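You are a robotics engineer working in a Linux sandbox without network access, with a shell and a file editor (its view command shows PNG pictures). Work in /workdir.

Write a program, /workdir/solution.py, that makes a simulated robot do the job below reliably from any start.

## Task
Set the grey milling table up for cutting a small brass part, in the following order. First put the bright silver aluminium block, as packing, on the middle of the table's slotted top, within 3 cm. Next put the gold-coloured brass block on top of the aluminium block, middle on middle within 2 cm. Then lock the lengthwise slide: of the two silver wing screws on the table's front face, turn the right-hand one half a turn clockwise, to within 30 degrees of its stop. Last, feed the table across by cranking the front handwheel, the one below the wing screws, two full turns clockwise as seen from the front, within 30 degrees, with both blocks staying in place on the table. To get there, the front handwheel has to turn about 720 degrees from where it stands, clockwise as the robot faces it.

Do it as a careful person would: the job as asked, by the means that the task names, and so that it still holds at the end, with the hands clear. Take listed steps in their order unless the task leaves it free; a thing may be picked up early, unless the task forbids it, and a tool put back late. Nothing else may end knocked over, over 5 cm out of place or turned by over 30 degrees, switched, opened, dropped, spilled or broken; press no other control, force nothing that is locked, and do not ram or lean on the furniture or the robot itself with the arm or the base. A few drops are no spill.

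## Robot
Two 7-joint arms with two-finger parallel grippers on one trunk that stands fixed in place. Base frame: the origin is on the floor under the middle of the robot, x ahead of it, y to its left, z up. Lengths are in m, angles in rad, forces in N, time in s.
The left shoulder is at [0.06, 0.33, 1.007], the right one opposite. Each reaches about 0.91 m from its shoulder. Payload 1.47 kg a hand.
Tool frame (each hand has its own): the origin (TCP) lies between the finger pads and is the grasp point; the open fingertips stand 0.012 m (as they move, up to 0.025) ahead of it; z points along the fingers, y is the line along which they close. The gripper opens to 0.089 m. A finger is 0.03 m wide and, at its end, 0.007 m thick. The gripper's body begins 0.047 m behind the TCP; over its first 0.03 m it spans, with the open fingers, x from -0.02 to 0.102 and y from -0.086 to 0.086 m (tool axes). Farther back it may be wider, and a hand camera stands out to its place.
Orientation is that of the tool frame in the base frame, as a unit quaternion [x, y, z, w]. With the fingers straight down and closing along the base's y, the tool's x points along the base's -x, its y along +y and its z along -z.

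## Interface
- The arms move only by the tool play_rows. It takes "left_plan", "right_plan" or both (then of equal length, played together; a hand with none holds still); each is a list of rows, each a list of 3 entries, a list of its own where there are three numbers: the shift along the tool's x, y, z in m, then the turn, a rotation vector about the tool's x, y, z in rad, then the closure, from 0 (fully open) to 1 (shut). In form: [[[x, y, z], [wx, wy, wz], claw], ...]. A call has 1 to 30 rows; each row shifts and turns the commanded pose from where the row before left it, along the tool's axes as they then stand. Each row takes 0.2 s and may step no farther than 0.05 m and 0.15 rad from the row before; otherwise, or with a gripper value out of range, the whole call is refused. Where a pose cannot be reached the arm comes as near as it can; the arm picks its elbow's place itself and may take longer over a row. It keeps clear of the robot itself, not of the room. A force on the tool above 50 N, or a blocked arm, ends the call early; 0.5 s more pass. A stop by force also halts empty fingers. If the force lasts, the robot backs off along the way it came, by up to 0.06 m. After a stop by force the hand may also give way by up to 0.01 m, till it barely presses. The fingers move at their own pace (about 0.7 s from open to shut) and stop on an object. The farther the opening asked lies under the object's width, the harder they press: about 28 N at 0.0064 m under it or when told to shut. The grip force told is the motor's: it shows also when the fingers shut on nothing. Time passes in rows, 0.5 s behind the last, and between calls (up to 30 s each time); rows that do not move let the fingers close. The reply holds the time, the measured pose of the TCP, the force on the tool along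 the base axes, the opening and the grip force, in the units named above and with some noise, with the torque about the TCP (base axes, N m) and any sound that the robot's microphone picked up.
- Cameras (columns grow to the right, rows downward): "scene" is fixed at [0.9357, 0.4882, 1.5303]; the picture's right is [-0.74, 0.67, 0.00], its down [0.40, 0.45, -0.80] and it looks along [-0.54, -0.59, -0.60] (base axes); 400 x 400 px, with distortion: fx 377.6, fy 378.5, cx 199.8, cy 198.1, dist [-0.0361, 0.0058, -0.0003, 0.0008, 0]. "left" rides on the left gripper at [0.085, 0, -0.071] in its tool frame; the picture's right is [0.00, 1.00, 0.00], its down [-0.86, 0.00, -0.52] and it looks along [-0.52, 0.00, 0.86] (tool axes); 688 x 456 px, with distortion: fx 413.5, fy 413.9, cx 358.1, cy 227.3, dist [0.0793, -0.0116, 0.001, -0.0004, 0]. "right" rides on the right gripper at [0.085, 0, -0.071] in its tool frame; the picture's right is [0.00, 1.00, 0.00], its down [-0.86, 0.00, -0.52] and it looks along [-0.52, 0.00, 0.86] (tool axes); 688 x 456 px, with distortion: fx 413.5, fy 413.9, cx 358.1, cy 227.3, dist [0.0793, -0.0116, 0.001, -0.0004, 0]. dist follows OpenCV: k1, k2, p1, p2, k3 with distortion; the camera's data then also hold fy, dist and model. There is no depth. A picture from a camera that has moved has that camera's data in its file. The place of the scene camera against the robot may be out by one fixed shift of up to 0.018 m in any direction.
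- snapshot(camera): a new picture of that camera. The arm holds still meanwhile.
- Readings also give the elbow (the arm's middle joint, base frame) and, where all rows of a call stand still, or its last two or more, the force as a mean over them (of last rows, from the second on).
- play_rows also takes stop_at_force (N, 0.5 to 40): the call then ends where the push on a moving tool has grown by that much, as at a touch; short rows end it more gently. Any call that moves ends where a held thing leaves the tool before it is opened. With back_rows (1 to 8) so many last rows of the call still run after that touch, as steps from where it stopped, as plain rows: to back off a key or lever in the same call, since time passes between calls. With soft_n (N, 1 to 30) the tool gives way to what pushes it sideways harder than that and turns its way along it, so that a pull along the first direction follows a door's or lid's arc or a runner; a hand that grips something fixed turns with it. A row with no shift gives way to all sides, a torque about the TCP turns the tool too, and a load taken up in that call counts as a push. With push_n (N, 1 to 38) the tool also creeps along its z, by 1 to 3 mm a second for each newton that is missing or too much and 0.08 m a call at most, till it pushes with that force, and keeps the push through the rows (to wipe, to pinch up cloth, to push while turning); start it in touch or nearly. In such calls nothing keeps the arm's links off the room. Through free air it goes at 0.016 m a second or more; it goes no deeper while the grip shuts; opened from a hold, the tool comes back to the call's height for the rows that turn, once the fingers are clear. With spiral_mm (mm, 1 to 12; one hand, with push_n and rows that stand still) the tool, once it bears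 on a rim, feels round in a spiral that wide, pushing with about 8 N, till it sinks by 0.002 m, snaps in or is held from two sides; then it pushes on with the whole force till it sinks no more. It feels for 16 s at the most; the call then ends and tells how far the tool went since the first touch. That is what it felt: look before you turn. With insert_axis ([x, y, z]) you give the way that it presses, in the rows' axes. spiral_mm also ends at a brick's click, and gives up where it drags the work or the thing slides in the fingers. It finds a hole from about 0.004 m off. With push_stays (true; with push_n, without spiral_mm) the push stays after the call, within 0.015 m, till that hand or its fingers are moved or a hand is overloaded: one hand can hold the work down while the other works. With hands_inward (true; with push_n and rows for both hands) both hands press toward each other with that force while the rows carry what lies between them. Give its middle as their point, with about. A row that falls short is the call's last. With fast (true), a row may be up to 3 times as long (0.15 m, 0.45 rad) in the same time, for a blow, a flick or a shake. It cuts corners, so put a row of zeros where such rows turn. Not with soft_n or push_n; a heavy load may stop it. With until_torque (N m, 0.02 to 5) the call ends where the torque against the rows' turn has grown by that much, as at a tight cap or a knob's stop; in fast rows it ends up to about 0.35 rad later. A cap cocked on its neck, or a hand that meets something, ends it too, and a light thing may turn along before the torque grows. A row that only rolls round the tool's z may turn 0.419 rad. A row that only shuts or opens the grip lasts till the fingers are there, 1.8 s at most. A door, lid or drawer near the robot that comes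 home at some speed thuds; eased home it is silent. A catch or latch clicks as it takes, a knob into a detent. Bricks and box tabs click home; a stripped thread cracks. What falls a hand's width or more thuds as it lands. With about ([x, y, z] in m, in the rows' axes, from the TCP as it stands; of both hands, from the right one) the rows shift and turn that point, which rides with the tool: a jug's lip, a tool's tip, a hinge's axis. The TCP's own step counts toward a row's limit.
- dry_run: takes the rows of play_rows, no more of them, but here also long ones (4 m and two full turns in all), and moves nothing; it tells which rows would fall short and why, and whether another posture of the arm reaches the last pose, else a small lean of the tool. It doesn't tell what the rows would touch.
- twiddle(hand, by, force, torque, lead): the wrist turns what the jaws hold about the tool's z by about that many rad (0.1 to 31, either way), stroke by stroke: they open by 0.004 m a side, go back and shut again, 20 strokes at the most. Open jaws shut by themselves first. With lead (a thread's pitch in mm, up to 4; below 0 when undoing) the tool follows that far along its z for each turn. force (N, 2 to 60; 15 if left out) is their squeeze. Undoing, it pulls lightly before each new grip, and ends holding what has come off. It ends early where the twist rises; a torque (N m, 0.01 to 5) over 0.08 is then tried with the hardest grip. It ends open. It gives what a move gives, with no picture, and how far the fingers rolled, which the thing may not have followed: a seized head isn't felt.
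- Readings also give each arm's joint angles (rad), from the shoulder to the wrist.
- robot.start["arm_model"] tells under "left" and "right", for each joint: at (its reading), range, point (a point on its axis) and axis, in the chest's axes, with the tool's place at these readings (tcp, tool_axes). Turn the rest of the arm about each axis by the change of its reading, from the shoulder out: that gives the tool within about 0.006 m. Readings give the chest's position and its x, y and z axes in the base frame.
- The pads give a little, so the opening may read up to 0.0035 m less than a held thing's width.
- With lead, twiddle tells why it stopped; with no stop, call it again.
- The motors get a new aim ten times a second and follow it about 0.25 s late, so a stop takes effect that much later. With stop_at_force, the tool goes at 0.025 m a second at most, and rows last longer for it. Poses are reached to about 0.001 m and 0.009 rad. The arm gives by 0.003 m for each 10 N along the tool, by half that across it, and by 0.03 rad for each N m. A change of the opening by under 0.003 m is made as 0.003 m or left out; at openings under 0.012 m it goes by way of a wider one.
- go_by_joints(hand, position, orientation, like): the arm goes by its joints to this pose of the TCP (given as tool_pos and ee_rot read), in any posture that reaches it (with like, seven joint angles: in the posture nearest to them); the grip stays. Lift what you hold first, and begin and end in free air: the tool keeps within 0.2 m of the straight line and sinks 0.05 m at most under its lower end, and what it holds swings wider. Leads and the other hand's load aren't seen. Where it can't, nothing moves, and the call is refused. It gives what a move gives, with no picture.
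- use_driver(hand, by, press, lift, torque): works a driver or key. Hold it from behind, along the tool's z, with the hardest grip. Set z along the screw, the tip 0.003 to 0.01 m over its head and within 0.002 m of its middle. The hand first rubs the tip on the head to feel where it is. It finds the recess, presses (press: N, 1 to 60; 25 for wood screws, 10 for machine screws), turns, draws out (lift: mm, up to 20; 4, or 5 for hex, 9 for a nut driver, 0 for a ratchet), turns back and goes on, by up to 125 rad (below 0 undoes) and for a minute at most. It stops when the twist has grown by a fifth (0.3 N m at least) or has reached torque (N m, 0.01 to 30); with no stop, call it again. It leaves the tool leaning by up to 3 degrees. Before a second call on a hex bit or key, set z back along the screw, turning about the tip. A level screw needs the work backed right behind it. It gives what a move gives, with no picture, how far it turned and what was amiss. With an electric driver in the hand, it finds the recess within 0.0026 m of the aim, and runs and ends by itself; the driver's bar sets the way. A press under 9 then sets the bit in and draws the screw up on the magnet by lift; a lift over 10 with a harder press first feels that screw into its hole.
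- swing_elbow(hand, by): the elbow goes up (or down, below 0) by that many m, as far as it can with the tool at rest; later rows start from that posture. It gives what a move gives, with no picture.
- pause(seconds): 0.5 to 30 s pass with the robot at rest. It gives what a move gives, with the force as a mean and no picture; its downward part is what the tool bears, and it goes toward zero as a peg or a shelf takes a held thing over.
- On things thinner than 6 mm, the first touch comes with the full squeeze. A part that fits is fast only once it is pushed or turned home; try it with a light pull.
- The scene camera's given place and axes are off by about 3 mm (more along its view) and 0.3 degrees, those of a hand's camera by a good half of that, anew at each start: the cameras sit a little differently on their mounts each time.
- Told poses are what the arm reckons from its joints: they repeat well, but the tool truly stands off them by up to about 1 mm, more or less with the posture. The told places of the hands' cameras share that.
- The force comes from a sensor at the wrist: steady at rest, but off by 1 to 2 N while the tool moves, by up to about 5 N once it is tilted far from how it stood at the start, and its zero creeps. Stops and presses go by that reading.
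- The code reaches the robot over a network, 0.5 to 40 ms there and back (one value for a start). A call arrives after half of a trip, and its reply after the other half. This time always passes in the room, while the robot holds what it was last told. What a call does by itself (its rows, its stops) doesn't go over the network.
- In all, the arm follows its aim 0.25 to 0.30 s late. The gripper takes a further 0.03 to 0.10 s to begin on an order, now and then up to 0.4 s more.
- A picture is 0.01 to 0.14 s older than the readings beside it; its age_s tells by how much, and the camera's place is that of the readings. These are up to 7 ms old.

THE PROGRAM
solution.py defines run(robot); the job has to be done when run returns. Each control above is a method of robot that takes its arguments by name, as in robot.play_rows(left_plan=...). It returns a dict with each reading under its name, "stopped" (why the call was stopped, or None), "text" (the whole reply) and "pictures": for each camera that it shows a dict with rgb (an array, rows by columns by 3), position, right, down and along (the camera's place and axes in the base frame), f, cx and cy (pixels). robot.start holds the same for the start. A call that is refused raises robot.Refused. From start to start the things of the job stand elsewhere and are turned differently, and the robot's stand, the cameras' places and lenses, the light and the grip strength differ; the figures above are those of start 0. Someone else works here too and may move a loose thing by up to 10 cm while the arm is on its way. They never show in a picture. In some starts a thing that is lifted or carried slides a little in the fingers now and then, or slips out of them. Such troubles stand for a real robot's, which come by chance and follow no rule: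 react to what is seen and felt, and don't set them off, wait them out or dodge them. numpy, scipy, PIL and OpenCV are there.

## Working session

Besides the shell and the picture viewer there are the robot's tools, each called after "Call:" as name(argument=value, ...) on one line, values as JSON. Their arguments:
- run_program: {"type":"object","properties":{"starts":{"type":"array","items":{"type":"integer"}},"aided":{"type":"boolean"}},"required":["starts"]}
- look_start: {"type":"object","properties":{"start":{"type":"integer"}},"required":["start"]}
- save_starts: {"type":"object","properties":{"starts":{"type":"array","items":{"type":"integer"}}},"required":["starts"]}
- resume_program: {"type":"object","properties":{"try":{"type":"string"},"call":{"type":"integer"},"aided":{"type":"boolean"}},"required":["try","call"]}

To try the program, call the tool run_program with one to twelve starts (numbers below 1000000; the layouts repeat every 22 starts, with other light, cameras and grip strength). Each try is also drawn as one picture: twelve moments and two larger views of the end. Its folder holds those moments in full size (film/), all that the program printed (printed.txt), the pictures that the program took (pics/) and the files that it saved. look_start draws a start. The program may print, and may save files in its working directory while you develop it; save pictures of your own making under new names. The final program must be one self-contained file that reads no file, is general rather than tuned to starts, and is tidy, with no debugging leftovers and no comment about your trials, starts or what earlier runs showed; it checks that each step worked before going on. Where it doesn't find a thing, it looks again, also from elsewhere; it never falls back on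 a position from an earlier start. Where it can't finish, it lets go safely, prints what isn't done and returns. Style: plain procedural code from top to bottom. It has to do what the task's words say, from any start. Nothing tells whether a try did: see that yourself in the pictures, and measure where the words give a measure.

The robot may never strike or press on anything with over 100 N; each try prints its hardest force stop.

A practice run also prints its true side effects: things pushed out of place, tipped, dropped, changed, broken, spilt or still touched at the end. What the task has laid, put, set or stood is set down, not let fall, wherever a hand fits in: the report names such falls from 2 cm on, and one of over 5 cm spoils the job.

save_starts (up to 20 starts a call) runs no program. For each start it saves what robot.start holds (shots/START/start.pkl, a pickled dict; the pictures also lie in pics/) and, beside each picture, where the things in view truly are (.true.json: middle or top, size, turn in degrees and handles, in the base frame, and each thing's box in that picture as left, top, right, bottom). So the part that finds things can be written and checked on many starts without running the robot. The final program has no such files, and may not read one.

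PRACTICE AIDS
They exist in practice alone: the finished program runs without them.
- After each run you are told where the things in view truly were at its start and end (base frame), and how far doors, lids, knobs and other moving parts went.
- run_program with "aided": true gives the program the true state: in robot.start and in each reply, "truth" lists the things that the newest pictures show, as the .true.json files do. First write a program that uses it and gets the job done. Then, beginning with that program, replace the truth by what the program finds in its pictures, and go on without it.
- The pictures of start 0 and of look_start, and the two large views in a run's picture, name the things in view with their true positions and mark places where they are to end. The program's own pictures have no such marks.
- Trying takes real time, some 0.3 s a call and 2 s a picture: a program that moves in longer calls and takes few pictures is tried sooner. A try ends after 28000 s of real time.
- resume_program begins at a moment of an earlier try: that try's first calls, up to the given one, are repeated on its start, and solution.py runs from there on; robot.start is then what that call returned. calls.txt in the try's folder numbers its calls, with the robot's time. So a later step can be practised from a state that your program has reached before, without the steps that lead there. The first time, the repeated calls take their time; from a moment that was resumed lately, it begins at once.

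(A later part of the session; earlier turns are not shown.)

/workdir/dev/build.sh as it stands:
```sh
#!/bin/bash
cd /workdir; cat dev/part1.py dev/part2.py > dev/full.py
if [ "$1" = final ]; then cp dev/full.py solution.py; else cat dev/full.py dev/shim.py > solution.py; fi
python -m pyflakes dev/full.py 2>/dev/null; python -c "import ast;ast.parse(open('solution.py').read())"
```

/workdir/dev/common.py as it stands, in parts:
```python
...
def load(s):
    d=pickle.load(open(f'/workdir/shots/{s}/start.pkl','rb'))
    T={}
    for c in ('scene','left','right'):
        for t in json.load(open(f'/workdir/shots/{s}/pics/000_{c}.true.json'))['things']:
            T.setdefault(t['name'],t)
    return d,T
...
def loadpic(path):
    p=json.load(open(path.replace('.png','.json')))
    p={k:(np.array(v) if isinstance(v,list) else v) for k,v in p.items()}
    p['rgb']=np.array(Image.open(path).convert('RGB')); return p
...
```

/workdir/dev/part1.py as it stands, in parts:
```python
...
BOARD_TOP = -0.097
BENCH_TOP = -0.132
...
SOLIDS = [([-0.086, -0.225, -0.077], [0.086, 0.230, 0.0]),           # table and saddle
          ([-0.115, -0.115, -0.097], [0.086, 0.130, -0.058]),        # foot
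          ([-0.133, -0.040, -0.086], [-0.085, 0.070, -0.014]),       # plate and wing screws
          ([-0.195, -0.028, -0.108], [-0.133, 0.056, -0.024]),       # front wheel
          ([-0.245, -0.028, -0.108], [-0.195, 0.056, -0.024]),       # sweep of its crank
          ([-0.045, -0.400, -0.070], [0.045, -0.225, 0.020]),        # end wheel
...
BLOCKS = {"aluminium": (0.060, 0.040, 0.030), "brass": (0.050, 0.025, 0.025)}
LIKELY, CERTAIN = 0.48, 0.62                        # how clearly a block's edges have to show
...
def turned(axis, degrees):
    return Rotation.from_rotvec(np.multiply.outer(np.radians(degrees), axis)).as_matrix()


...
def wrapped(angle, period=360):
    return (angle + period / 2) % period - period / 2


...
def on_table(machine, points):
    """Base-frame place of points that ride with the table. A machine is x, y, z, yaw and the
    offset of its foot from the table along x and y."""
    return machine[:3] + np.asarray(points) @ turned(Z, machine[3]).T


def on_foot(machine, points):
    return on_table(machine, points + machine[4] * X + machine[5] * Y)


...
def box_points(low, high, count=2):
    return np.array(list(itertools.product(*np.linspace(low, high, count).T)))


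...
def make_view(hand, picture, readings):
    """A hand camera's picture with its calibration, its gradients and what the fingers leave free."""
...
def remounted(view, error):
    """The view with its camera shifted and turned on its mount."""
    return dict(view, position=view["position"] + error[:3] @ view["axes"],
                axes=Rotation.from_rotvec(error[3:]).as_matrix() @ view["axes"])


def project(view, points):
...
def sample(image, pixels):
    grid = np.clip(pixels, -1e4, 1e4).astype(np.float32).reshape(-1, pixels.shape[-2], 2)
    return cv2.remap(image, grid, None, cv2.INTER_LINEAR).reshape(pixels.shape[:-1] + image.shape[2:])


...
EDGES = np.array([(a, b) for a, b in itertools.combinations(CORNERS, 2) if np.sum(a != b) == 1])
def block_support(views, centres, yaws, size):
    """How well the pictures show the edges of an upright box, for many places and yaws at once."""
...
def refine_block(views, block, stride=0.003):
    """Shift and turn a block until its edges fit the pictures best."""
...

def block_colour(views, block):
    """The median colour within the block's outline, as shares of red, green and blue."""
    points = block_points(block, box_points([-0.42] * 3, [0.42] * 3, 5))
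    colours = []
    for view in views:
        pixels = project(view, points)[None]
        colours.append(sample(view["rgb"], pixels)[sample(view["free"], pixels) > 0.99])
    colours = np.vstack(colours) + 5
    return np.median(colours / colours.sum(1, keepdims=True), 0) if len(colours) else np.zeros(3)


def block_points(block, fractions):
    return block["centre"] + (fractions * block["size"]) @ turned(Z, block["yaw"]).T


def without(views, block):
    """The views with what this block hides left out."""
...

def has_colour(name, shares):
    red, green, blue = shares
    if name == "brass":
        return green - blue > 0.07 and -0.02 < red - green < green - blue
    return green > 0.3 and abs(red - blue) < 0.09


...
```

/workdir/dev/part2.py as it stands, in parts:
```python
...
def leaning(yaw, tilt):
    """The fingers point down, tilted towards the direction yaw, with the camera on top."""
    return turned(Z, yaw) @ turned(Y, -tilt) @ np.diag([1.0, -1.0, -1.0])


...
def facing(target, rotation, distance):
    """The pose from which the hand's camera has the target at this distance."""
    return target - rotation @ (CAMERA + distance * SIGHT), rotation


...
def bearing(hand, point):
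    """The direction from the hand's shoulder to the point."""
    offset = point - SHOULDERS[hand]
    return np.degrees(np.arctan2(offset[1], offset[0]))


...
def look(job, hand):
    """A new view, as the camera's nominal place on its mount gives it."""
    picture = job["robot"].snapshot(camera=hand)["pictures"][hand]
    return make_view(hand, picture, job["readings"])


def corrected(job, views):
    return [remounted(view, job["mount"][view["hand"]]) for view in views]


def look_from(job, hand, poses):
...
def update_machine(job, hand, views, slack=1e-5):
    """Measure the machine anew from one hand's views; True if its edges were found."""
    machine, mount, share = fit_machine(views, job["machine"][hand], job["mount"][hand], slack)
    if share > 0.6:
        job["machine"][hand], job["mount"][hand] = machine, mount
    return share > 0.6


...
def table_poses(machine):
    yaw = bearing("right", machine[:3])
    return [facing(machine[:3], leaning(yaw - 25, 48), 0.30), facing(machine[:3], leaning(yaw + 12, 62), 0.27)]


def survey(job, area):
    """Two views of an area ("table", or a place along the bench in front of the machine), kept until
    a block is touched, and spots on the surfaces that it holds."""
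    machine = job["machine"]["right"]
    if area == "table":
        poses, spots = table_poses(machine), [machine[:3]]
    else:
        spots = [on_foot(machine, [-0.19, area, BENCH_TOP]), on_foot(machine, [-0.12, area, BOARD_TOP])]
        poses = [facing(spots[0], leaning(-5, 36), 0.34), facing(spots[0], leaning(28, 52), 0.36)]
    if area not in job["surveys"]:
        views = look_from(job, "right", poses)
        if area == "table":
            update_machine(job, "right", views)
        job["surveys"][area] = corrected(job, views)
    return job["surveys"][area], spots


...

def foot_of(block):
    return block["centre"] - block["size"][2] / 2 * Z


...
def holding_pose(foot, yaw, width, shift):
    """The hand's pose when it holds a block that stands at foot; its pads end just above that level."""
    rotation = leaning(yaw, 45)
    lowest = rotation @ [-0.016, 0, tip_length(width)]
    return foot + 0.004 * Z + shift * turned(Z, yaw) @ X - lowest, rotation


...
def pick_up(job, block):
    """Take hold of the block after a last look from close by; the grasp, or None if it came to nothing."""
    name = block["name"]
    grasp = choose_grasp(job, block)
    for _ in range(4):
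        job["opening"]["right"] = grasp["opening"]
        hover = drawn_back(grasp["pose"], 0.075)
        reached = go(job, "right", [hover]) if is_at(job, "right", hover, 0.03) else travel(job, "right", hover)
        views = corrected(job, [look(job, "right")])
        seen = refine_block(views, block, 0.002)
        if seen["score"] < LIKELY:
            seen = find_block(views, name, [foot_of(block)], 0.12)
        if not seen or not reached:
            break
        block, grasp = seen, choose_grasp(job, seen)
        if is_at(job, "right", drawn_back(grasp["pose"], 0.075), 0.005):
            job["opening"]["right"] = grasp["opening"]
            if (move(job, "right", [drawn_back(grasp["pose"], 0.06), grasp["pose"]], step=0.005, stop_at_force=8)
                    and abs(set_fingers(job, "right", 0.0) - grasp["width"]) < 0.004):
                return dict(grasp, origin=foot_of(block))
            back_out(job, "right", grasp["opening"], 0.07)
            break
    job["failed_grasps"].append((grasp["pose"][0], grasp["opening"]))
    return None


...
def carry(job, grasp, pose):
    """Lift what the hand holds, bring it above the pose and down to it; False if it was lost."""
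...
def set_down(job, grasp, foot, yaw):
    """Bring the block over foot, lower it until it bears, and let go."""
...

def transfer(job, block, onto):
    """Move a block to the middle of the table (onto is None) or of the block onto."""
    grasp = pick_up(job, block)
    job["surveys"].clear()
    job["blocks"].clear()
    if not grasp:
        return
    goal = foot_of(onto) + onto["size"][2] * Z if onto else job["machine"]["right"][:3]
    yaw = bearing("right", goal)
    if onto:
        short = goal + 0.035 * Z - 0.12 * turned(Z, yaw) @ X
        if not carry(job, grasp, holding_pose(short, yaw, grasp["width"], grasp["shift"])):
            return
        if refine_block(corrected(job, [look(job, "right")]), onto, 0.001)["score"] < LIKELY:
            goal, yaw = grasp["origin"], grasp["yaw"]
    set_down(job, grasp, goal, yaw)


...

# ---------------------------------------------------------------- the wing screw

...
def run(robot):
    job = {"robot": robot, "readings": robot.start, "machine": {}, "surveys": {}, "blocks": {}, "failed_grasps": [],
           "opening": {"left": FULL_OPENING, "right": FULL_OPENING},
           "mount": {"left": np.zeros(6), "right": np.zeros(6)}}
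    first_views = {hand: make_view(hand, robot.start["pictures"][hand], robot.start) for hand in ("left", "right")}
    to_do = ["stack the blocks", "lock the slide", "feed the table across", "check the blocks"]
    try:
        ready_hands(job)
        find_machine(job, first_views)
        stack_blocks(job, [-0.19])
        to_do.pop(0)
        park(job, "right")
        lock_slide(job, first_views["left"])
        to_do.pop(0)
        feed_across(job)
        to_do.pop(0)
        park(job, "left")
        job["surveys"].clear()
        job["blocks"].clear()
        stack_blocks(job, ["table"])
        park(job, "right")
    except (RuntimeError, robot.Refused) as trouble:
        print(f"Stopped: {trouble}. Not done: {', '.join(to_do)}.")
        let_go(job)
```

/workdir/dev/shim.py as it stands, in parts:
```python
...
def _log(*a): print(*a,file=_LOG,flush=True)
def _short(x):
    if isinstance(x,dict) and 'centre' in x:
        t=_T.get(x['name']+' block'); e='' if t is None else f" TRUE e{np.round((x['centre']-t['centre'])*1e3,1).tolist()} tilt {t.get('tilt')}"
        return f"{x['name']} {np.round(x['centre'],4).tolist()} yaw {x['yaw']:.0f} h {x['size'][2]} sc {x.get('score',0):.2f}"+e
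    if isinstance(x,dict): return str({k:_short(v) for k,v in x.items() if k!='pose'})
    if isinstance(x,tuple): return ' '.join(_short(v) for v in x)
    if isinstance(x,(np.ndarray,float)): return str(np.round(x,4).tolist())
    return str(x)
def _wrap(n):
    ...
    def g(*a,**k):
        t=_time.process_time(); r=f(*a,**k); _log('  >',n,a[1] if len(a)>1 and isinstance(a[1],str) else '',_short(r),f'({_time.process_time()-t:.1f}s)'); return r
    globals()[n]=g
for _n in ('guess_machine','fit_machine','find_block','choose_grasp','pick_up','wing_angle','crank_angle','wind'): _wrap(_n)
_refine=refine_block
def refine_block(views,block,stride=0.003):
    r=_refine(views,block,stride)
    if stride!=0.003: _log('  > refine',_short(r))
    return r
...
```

View /workdir/view/m1.png

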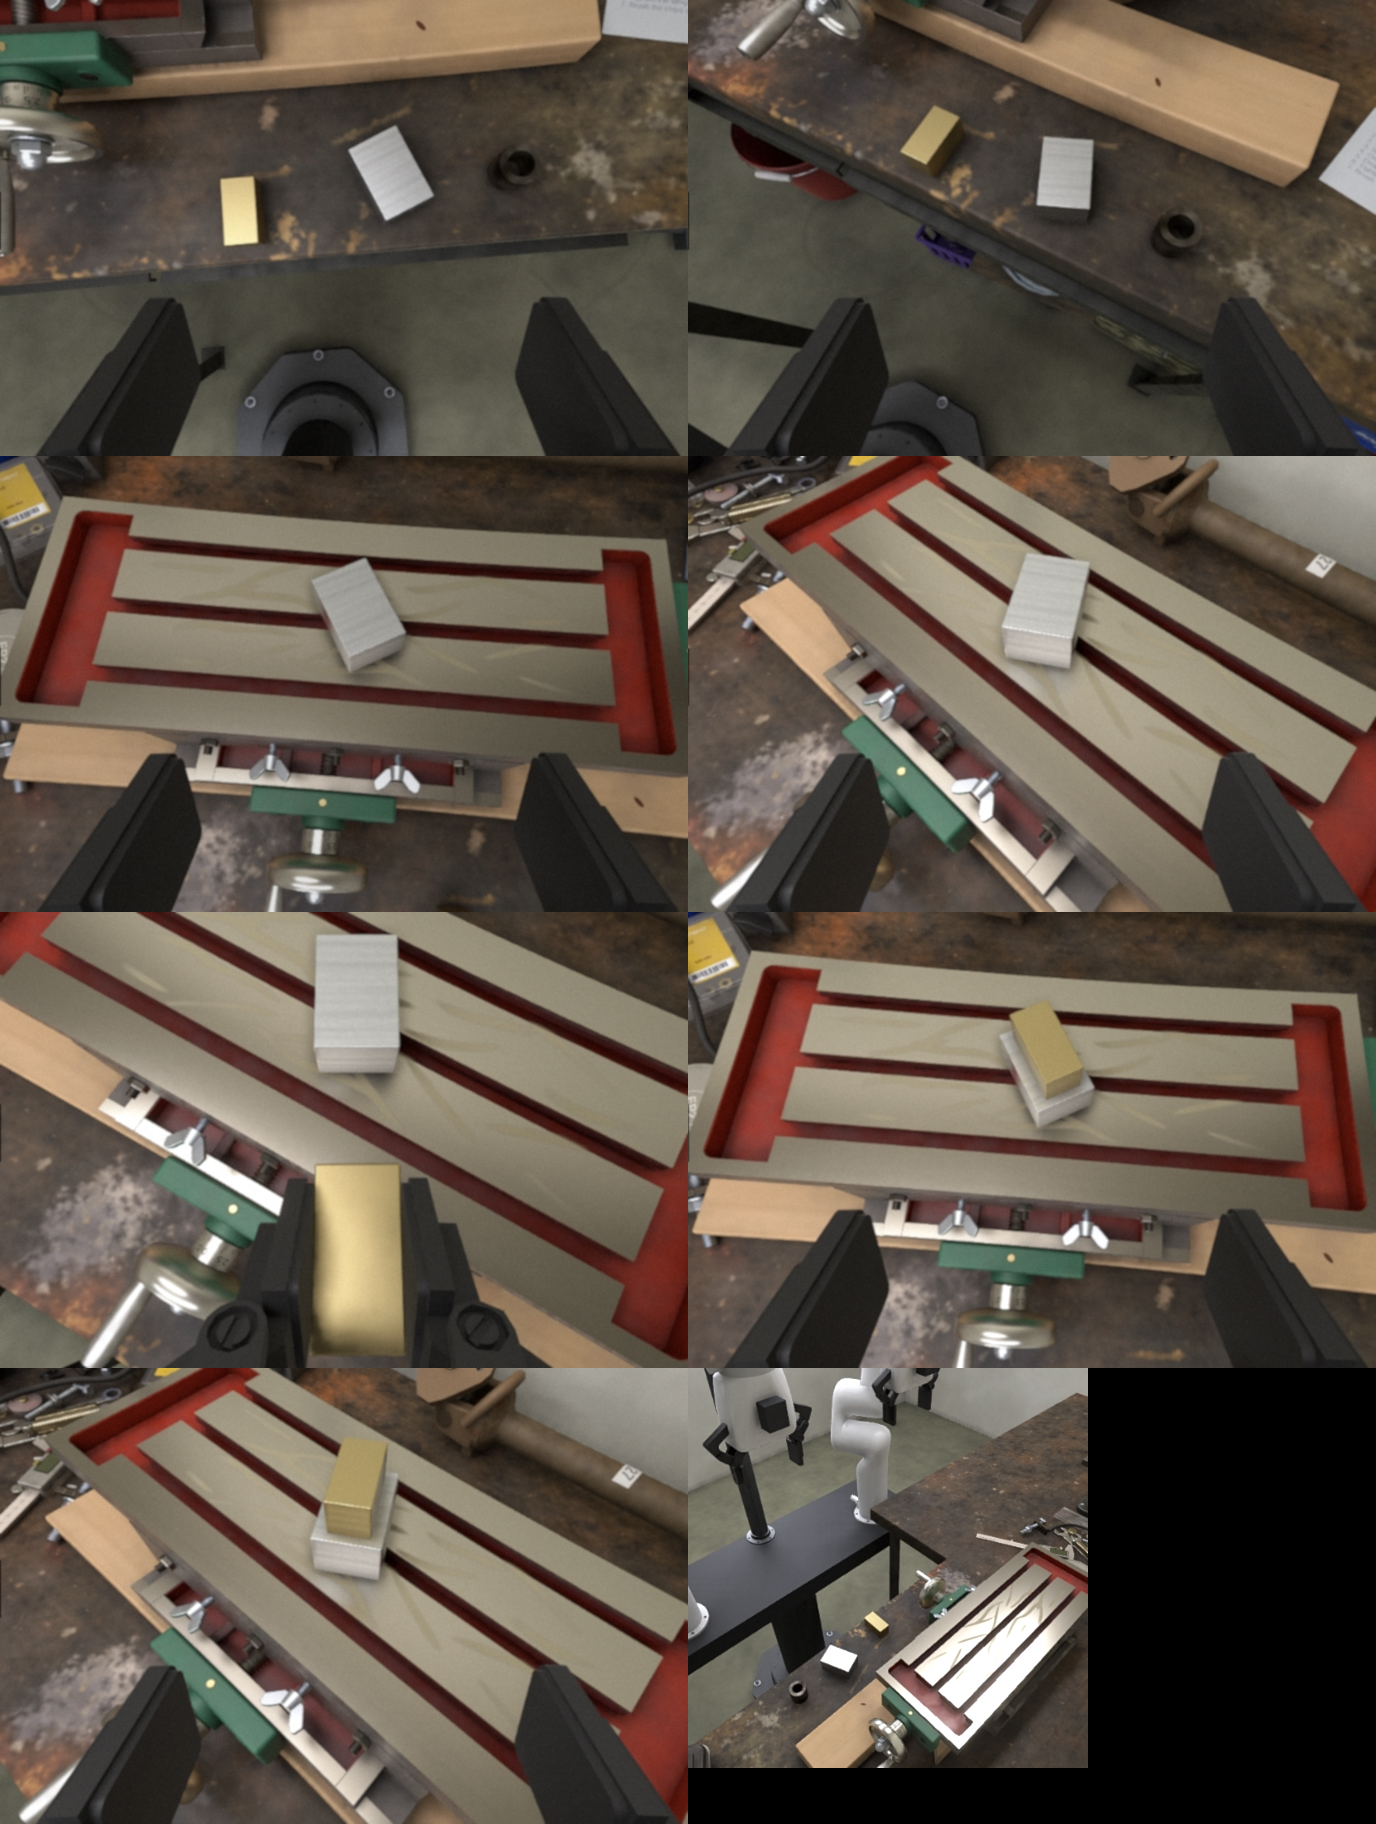

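```bash
cd /workdir; python - <<'E'
s=open('dev/part1.py').read()
a=s.index('def block_colour'); b=s.index('def block_points')
s=s[:a]+'''def has_colour(name, rgb):
    red, green, blue = np.moveaxis((rgb + 5) / (rgb + 5).sum(-1, keepdims=True), -1, 0)
    if name == "brass":
        return (green - blue > 0.04) & (-0.02 < red - green) & (red - green < green - blue)
    return (green > 0.3) & (green < 0.37) & (np.abs(red - blue) < 0.09)


def colour_share(views, block):
    """How much of the block's outline the pictures fill with its colour."""
    points = block_points(block, box_points([-0.45] * 3, [0.45] * 3, 7))
    hits = []
    for view in views:
        pixels = project(view, points)[None]
        hits += list(has_colour(block["name"], sample(view["rgb"], pixels))[sample(view["free"], pixels) > 0.99])
    return np.sum(hits) / max(len(hits), 50)


'''+s[b:]
a=s.index('def has_colour(name, shares)'); 
s=s[:a]+'''def level_under(machine, points):
    """The height, in the machine's frame, of what would bear a block at these points."""
    local = ((points - machine[:3]) @ turned(Z, machine[3]))[..., :2]
    on = [np.all((local > low[:2]) & (local < high[:2]), -1) for low, high in (SOLIDS[0], SOLIDS[-1])]
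    return np.select(on, [0.0, BOARD_TOP], BENCH_TOP)


def rectangle_candidates(views, name, middle, reach, size, allowed):
    """Places and yaws within reach of middle where a block's top of this size shows at that height."""
    cell = 0.0015
    span = np.arange(-reach - 0.04, reach + 0.04, cell)
    plane = np.stack(np.meshgrid(span, span, [0.0], indexing="ij"), -1)[:, :, 0]
    found = []
    for yaw in range(0, 90, 5):
        points = middle + plane @ turned(Z, yaw).T
        slopes, misfit, seen = [], 0.0, 0.0
        for view in views:
            pixels = project(view, points)
            image, free = sample(view["rgb"], pixels), sample(view["free"], pixels)
            slopes.append([cv2.Sobel(image, cv2.CV_32F, k, 1 - k, scale=0.125) * free[..., None] for k in (0, 1)])
            misfit, seen = misfit + free * ~has_colour(name, image), seen + free
        within = ((np.linalg.norm(plane, axis=-1) < reach) & allowed(points)
                  & (cv2.blur(misfit, (11, 11)) < 0.3 * cv2.blur(seen, (11, 11))))
        if not within.any():
            break
        for quarter, sides in ((0, size[:2]), (90, size[1::-1])):
            score = 1.0
            for axis in (0, 1):
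                window = np.roll([1, int(0.85 * sides[1 - axis] / cell)], 1 - axis)
                contrast = [np.linalg.norm(cv2.blur(slope[axis], tuple(map(int, window))), axis=-1) for slope in slopes]
                line = np.mean([cv2.dilate(c / (c + 5), np.ones((2, 2))) for c in contrast], 0) + 0.05
                shift = int(round(sides[axis] / 2 / cell))
                score = score * np.roll(line, shift, axis) * np.roll(line, -shift, axis)
            score = (score * within).astype(np.float32)
            peaks = np.argwhere((score == cv2.dilate(score, np.ones((9, 9)))) & (score > 0.004))
            found += [(score[i, j], points[i, j], yaw + quarter) for i, j in peaks]
    chosen = []
    for _, point, yaw in sorted(found, key=lambda candidate: -candidate[0])[:400]:
        if all(np.linalg.norm(point - p) > 0.008 or abs(wrapped(yaw - y, 180)) > 15 for p, y in chosen):
            chosen.append((point, yaw))
    return chosen[:12]


def ways_to_lie(name):
    """A block's sizes when it lies flat, on its side and on end."""
    return [np.array(BLOCKS[name])[order] for order in ([0, 1, 2], [0, 2, 1], [1, 2, 0])]


def convincing(views, block):
    return block["score"] > LIKELY and colour_share(views, block) > 0.8


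def find_block(views, machine, name, middle, reach, rests):
    """The block that fits best within reach of middle, or None. rests lists what may bear it, as
    pairs of a surface's level and the height of the packing on that surface."""
    best = None
    for size, (level, packing) in itertools.product(ways_to_lie(name), rests):
        top = np.append(middle[:2], machine[2] + level + packing + size[2])
        for point, yaw in rectangle_candidates(views, name, top, reach, size,
                                               lambda points: level_under(machine, points) == level):
            block = refine_block(views, {"name": name, "centre": point - size[2] / 2 * Z, "yaw": yaw, "size": size})
            if (not best or block["score"] > best["score"]) and convincing(views, block):
                best = block
        if best and best["score"] > CERTAIN:
            break
    return best


def find_packing(views, brass, height):
    """The aluminium block of this height under the brass one, or None."""
    views = without(views, brass)
    size = min(ways_to_lie("aluminium"), key=lambda sizes: abs(sizes[2] - height))
    shifts = np.arange(-0.024, 0.025, 0.002)
    middle = brass["centre"] - (brass["size"][2] + size[2]) / 2 * Z
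    centres = middle + np.array(list(itertools.product(shifts, shifts, [0.0])))
    blocks = []
    for yaw in np.arange(0.0, 180.0, 6.0):
        scores = block_support(views, centres, np.full(len(centres), yaw), size)
        blocks.append(refine_block(views, {"name": "aluminium", "centre": centres[np.argmax(scores)], "yaw": yaw, "size": size}, 0.0015))
    return max((block for block in blocks if convincing(views, block)), key=lambda block: block["score"], default=None)
'''
open('dev/part1.py','w').write(s)
E
cat > dev/rv.py <<'E'
"""load the views of a dev run"""
import sys,glob,json,time,pickle,re; sys.path.insert(0,'/workdir/dev')
from part1 import *
from common import loadpic,save
np.set_printoptions(precision=4,suppress=True,linewidth=200)
def run_views(run):
    d=f'/workdir/runs/{run}'
    snaps=pickle.load(open(d+'/snaps.pkl','rb'))
    fs=[f for f in sorted(glob.glob(d+'/pics/*.png')) if '/000_' not in f]
    out={}
    for (n,hand,r),f in zip(snaps,fs):
        out[n]=make_view(hand,loadpic(f),r); out[n]['file']=f
    return out
def draw(view,block,col=(0,255,0),im=None):
    im=view['rgb'].astype(np.uint8).copy() if im is None else im
    for e in EDGES:
        p=project(view,block_points(block,e)); cv2.line(im,tuple((p[0]*16).astype(int).tolist()),tuple((p[1]*16).astype(int).tolist()),col,1,cv2.LINE_AA,4)
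    return im
E
cat > dev/t5.py <<'E'
from rv import *
V=run_views('012_start1')
M=np.array([0.7137,0.047,1.0124,-0.2464,0,0]); e=np.array([-0.0,0.0018,-0.0004,-0.0046,-0.0013,-0.0077])
C={k:remounted(v,e) for k,v in V.items()}
def sh(b,vs): return None if b is None else (b['centre'],round(b['yaw']),b['size'],round(b['score'],2),round(colour_share(vs,b),2))
import part1
part1.LIKELY=0.2
for sel,area in (((10,12),'b'),((27,29),'b'),((6,8),'t'),((23,25),'t'),((42,44),'t')):
    vs=[C[k] for k in sel]
    for name in ('brass','aluminium'):
        t=time.time()
        if area=='b': b=find_block(vs,M,name,on_foot(M,[-0.17,-0.19,0]),0.2,[(BENCH_TOP,0),(BOARD_TOP,0)])
        else: b=find_block(vs,M,name,M[:3],0.22,[(0,0.03)]*(name=='brass')+[(0,0)])
        print(sel,name,sh(b,vs),round(time.time()-t,1))
        if name=='brass' and sel[0]==42:
            t=time.time(); print(' under',sh(find_packing(vs,b,0.03),without(vs,b)),round(time.time()-t,1))
E
cd dev; python t5.py
```

```text
(10, 12) brass (array([ 0.4941, -0.0515,  0.8929]), 0, array([0.05 , 0.025, 0.025]), np.float64(0.72), np.float64(1.0)) 2.3
(10, 12) aluminium (array([ 0.5123, -0.1661,  0.8954]), 23, array([0.06, 0.04, 0.03]), np.float64(0.81), np.float64(1.0)) 2.2
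(27, 29) brass (array([ 0.4941, -0.0512,  0.8929]), 0, array([0.05 , 0.025, 0.025]), np.float64(0.73), np.float64(1.0)) 2.1
(27, 29) aluminium (array([0.5201, 0.0587, 0.9104]), 63, array([0.04, 0.03, 0.06]), np.float64(0.37), np.float64(1.0)) 12.7
(6, 8) brass (array([0.7305, 0.1645, 1.0249]), 129, array([0.05 , 0.025, 0.025]), np.float64(0.43), np.float64(0.85)) 14.6
(6, 8) aluminium (array([0.6291, 0.1344, 1.0424]), 57, array([0.04, 0.03, 0.06]), np.float64(0.39), np.float64(0.81)) 6.2
(23, 25) brass (array([0.7308, 0.0122, 1.0249]), 50, array([0.05 , 0.025, 0.025]), np.float64(0.49), np.float64(0.81)) 15.0
(23, 25) aluminium (array([0.7128, 0.0456, 1.0274]), 30, array([0.06, 0.04, 0.03]), np.float64(0.76), np.float64(0.99)) 2.7
(42, 44) brass (array([0.7128, 0.0456, 1.0549]), 30, array([0.05 , 0.025, 0.025]), np.float64(0.63), np.float64(1.0)) 2.0
 under (array([0.7138, 0.0464, 1.0274]), 30, array([0.06, 0.04, 0.03]), np.float64(0.75), np.float64(0.99)) 1.6
(42, 44) aluminium (array([0.6725, 0.0162, 1.0424]), 54, array([0.04, 0.03, 0.06]), np.float64(0.47), np.float64(0.84)) 6.0
```

```bash
cd /workdir; python - <<'E'
s=open('dev/part1.py').read()
a=s.index('def rectangle_candidates'); b=s.index('def ways_to_lie')
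s=s[:a]+'''def rectangle_candidates(views, name, middle, reach, size, allowed):
    """Places and yaws within reach of middle where a block's top of this size shows at that height."""
    cell = 0.0015
    span = np.arange(-reach - 0.04, reach + 0.04, cell)
    plane = np.stack(np.meshgrid(span, span, [0.0], indexing="ij"), -1)[:, :, 0]
    pixels = [project(view, middle + plane) for view in views]
    images = [sample(view["rgb"], uv) for view, uv in zip(views, pixels)]
    masks = [sample(view["free"], uv) for view, uv in zip(views, pixels)]
    misfit = sum(mask * ~has_colour(name, image) for image, mask in zip(images, masks))
    within = ((np.linalg.norm(plane, axis=-1) < reach) & allowed(middle + plane)
              & (cv2.blur(misfit, (11, 11)) < 0.3 * cv2.blur(sum(masks), (11, 11)))).astype(np.float32)
    if not within.any():
        return []
    found = []
    for yaw in range(0, 90, 5):
        offsets = plane @ turned(Z, yaw).T
        cells = (offsets[..., 1::-1] - span[0]) / cell
        slopes = [[cv2.Sobel(image, cv2.CV_32F, k, 1 - k, scale=0.125) * mask[..., None] for k in (0, 1)]
                  for image, mask in ((sample(image, cells), sample(mask, cells)) for image, mask in zip(images, masks))]
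        for quarter, sides in ((0, size[:2]), (90, size[1::-1])):
            score = sample(within, cells)
            for axis in (0, 1):
                window = np.roll([1, int(0.85 * sides[1 - axis] / cell)], 1 - axis).tolist()
                contrast = [np.sqrt(cv2.blur(slope[axis], window) ** 2 @ np.ones(3, np.float32)) for slope in slopes]
                line = np.mean([cv2.dilate(c / (c + 5), np.ones((2, 2))) for c in contrast], 0) + 0.05
                shift = int(round(sides[axis] / 2 / cell))
                score = score * np.roll(line, shift, axis) * np.roll(line, -shift, axis)
            peaks = np.argwhere((score == cv2.dilate(score, np.ones((9, 9)))) & (score > 0.004))
            found += [(score[i, j], middle + offsets[i, j], yaw + quarter) for i, j in peaks]
    chosen = []
    for _, point, yaw in sorted(found, key=lambda candidate: -candidate[0])[:400]:
        if all(np.linalg.norm(point - p) > 0.008 or abs(wrapped(yaw - y, 180)) > 15 for p, y in chosen):
            chosen.append((point, yaw))
    return chosen[:12]


'''+s[b:]
s=s.replace("(green - blue > 0.04)","(green - blue > 0.07)")
open('dev/part1.py','w').write(s)

s=open('dev/part2.py').read()
a=s.index('def survey(job'); b=s.index('def foot_of')
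s=s[:a]+'''def rests_for(name, on_top):
    """What may bear a block that is on top of the table, or down in front of the machine."""
    if not on_top:
        return [(BENCH_TOP, 0.0), (BOARD_TOP, 0.0)]
    return [(0.0, size[2]) for size in ways_to_lie("aluminium")[:2] if name == "brass"] + [(0.0, 0.0)]


def search_area(job, area):
    """Note which blocks an area holds: "table", or a place along the bench in front of the machine.
    The brass one comes first, as it may lie on the other."""
    machine = job["machine"]["right"]
    if area == "table":
        middle, poses = machine[:3], table_poses(machine)
    else:
        middle = on_foot(machine, [-0.19, area, BENCH_TOP])
        poses = [facing(middle, leaning(-5, 36), 0.34), facing(middle, leaning(28, 52), 0.36)]
    views = look_from(job, "right", poses)
    if area == "table":
        update_machine(job, "right", views)
    views, machine, blocks = corrected(job, views), job["machine"]["right"], job["blocks"]
    job["searched"].add(area)
    for name in ("brass", "aluminium"):
        brass = blocks.get("brass")
        if name in blocks:
            continue
        if brass and area == "table" and foot_of(brass)[2] > machine[2] + 0.01:
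            block = find_packing(views, brass, foot_of(brass)[2] - machine[2])
        else:
            block = find_block(without(views, brass) if brass else views, machine, name, middle, 0.21,
                               rests_for(name, area == "table"))
        if block:
            blocks[name] = block


def forget_blocks(job):
    job["blocks"].clear()
    job["searched"].clear()


def locate(job, name, first_area):
    """The block as last seen; if that is not known, look in one area first, and then all round."""
    for area in (first_area, "table", -0.19, 0.02, -0.38, 0.20):
        if name not in job["blocks"] and area not in job["searched"]:
            search_area(job, area)
    if name not in job["blocks"]:
        raise RuntimeError(f"the {name} block was not found")
    return job["blocks"][name]


'''+s[b:]
s=s.replace('''        if seen["score"] < LIKELY:
            seen = find_block(views, name, [foot_of(block)], 0.12)
''','''        if not convincing(views, seen):
            on_top = foot_of(block)[2] > machine[2] - 0.01
            seen = find_block(views, machine, name, block["centre"], 0.12, rests_for(name, on_top))
''').replace('''    name = block["name"]
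    grasp = choose_grasp''','''    name, machine = block["name"], job["machine"]["right"]
    grasp = choose_grasp''')
a=s.index('def transfer(job'); b=s.index('# ---------------------------------------------------------------- the wing screw')
s=s[:a]+'''def transfer(job, block, goal, packing=None):
    """Move a block so that it stands at goal. If that is on the packing, see first that it is still there."""
    grasp = pick_up(job, block)
    forget_blocks(job)
    if not grasp:
        return
    yaw = bearing("right", goal)
    if packing:
        short = goal + 0.035 * Z - 0.12 * turned(Z, yaw) @ X
        if not carry(job, grasp, holding_pose(short, yaw, grasp["width"], grasp["shift"])):
            return
        views = corrected(job, [look(job, "right")])
        if not convincing(views, refine_block(views, packing, 0.001)):
            goal, yaw = grasp["origin"], grasp["yaw"]
    set_down(job, grasp, goal, yaw)


def apart(a, b):
    return np.linalg.norm((a - b)[:2])


def stack_blocks(job, first_area):
    """Look, and move one block at a time, until both are seen to lie as asked."""
    forget_blocks(job)
    for _ in range(12):
        aluminium = locate(job, "aluminium", first_area)
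        machine, brass = job["machine"]["right"], job["blocks"].get("brass")
        rest = foot_of(aluminium) + aluminium["size"][2] * Z
        laden = brass and abs(foot_of(brass)[2] - rest[2]) < 0.004 and apart(brass["centre"], rest) < 0.04
        placed = apart(rest, machine[:3]) < (0.025 if laden else 0.015) and abs(foot_of(aluminium)[2] - machine[2]) < 0.004
        if placed and laden and apart(brass["centre"], rest) < 0.013:
            print(f"Blocks stacked: aluminium {1000 * apart(rest, machine[:3]):.0f} mm off the table's middle, "
                  f"brass {1000 * apart(brass['centre'], rest):.0f} mm off the aluminium's.")
            return
        if placed:
            transfer(job, locate(job, "brass", -0.19), rest, aluminium)
        elif laden:
            spare = [on_table(machine, [-0.025, side * 0.12, 0.0]) for side in (-1, 1)]
            transfer(job, brass, max(spare, key=lambda spot: apart(spot, rest)))
        else:
            transfer(job, aluminium, machine[:3])
        first_area = "table"
    raise RuntimeError("the blocks could not be stacked")


'''+s[b:]
s=s.replace('"surveys": {}, ','"searched": set(), ').replace('stack_blocks(job, [-0.19])','stack_blocks(job, -0.19)').replace('''        job["surveys"].clear()
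        job["blocks"].clear()
        stack_blocks(job, ["table"])''','''        stack_blocks(job, "table")''')
open('dev/part2.py','w').write(s)
s=open('dev/shim.py').read()
s=s.replace("a[1] if len(a)>1 and isinstance(a[1],str) else ''","[x for x in a if isinstance(x,str)] or ''").replace("'find_block',","'find_block','find_packing',")
s=s.replace("if stride!=0.003: _log('  > refine',_short(r))","if stride in (0.001,0.002): _log('  > refine',_short(r),'share %.2f'%colour_share(views,r))")
open('dev/shim.py','w').write(s)
E
dev/build.sh; cd dev; python t5.py
```

```text
(10, 12) brass (array([ 0.4941, -0.0515,  0.8929]), 0, array([0.05 , 0.025, 0.025]), np.float64(0.72), np.float64(1.0)) 1.5
(10, 12) aluminium (array([ 0.5123, -0.1661,  0.8954]), 23, array([0.06, 0.04, 0.03]), np.float64(0.81), np.float64(1.0)) 1.4
(27, 29) brass (array([ 0.4941, -0.0512,  0.8929]), 0, array([0.05 , 0.025, 0.025]), np.float64(0.73), np.float64(1.0)) 1.5
(27, 29) aluminium (array([0.5198, 0.0625, 0.9104]), 63, array([0.04, 0.03, 0.06]), np.float64(0.38), np.float64(1.0)) 8.7
(6, 8) brass None 5.6
(6, 8) aluminium (array([0.6736, 0.1368, 1.0324]), 80, array([0.06, 0.03, 0.04]), np.float64(0.43), np.float64(0.83)) 4.5
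(23, 25) brass None 5.8
(23, 25) aluminium (array([0.7128, 0.0456, 1.0274]), 30, array([0.06, 0.04, 0.03]), np.float64(0.76), np.float64(0.99)) 1.5
(42, 44) brass (array([0.7128, 0.0456, 1.0549]), 30, array([0.05 , 0.025, 0.025]), np.float64(0.63), np.float64(0.95)) 1.4
 under (array([0.7138, 0.0464, 1.0274]), 30, array([0.06, 0.04, 0.03]), np.float64(0.75), np.float64(0.99)) 3.0
(42, 44) aluminium (array([0.6725, 0.0162, 1.0424]), 54, array([0.04, 0.03, 0.06]), np.float64(0.47), np.float64(0.84)) 4.9
```

Call:
run_program(starts=[1], aided=true)

```text
start 1: the program ran to its end; ended at 199 s after 101 calls; force stops 0; side effects: none; picture: runs/013_start1/film.png
truly, at the start (base frame, m): aluminium block middle [0.512, -0.165, 0.895], turned 113.0 degrees; slotted table top top [0.715, 0.047, 1.012], turned -90.0 degrees; brass block middle [0.494, -0.051, 0.892], turned -90.0 degrees; right wing screw middle [0.614, 0.009, 0.981], turned to 0.0 degrees (shut 0.0, open 180.0); front handwheel middle [0.547, 0.061, 0.946], turned to -0.1 degrees (shut 0.0, open 360.0); front handwheel grip middle [0.504, 0.092, 0.934], turned to 0.0 degrees (shut 0.0, open 360.0); left wing screw middle [0.614, 0.1, 0.981], turned to 0.0 degrees (shut 0.0, open 180.0); steel bush middle [0.51, -0.26, 0.895], turned -90.0 degrees; end handwheel middle [0.714, -0.228, 0.989], turned to 0.0 degrees (shut 0.0, open 360.0)
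truly, at the end (base frame, m): aluminium block middle [0.719, 0.046, 1.027], turned 120.0 degrees; slotted table top top [0.72, 0.048, 1.012], turned -90.0 degrees; brass block middle [0.719, 0.047, 1.055], turned -60.0 degrees; right wing screw middle [0.619, 0.01, 0.981], turned to 164.9 degrees (shut 0.0, open 180.0); front handwheel middle [0.547, 0.062, 0.946], turned to 718.2 degrees (shut 0.0, open 360.0); small engine muffler middle [0.515, -0.482, 0.903], turned -118.0 degrees; flange nut middle [0.539, 0.45, 0.89], turned 77.0 degrees; short clamp bolt middle [0.543, 0.466, 0.891], turned 77.0 degrees; short bolt's clamp plate middle [0.56, 0.481, 0.892], slid to 0.011 (shut 0.0, open 0.066); digital caliper middle [0.561, 0.403, 0.884], turned -156.0 degrees; steel bush middle [0.51, -0.26, 0.895], turned -90.0 degrees; long clamp bolt middle [0.627, 0.35, 0.896], turned -70.0 degrees; caliper slider middle [0.636, 0.425, 0.889], slid to 0.0 (shut 0.0, open 0.15); large brass washer middle [0.621, 0.544, 0.881], turned -90.0 degrees; small plastic bag middle [0.606, 0.591, 0.883]
truly, parts that move: right wing screw turns from 0 (shut) to 180 (open) degrees: 0 at the start, 0 to 164.9 on the way, 164.9 at the end; front handwheel turns from 0 (shut) to 360 (open) degrees: -0.1 at the start, -0.1 to 718.2 on the way, 718.2 at the end; front handwheel grip turns from 0 (shut) to 360 (open) degrees: 0 at the start, 0 to 721 on the way, 721 at the end; left wing screw turns from 0 (shut) to 180 (open) degrees: 0 at the start, 0 to 0 on the way, 0 at the end; end handwheel turns from 0 (shut) to 360 (open) degrees: 0 at the start, 0 to 0.1 on the way, 0.1 at the end; short bolt's clamp plate slides from 0 (shut) to 66 (open) mm: 11 at the start, 11 to 11 on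 the way, 11 at the end; long bolt's clamp plate slides from 0 (shut) to 76 (open) mm: 31.5 at the start, 31.5 to 32.5 on the way, 32.5 at the end; caliper slider slides from 0 (shut) to 150 (open) mm: 0 at the start, 0 to 0 on the way, 0 at the end
Blocks stacked: aluminium 0 mm off the table's middle, brass 1 mm off the aluminium's.
Right wing screw turned by 168 degrees.
Front wheel turned by 718 degrees.
Blocks stacked: aluminium 0 mm off the table's middle, brass 2 mm off the aluminium's.
```

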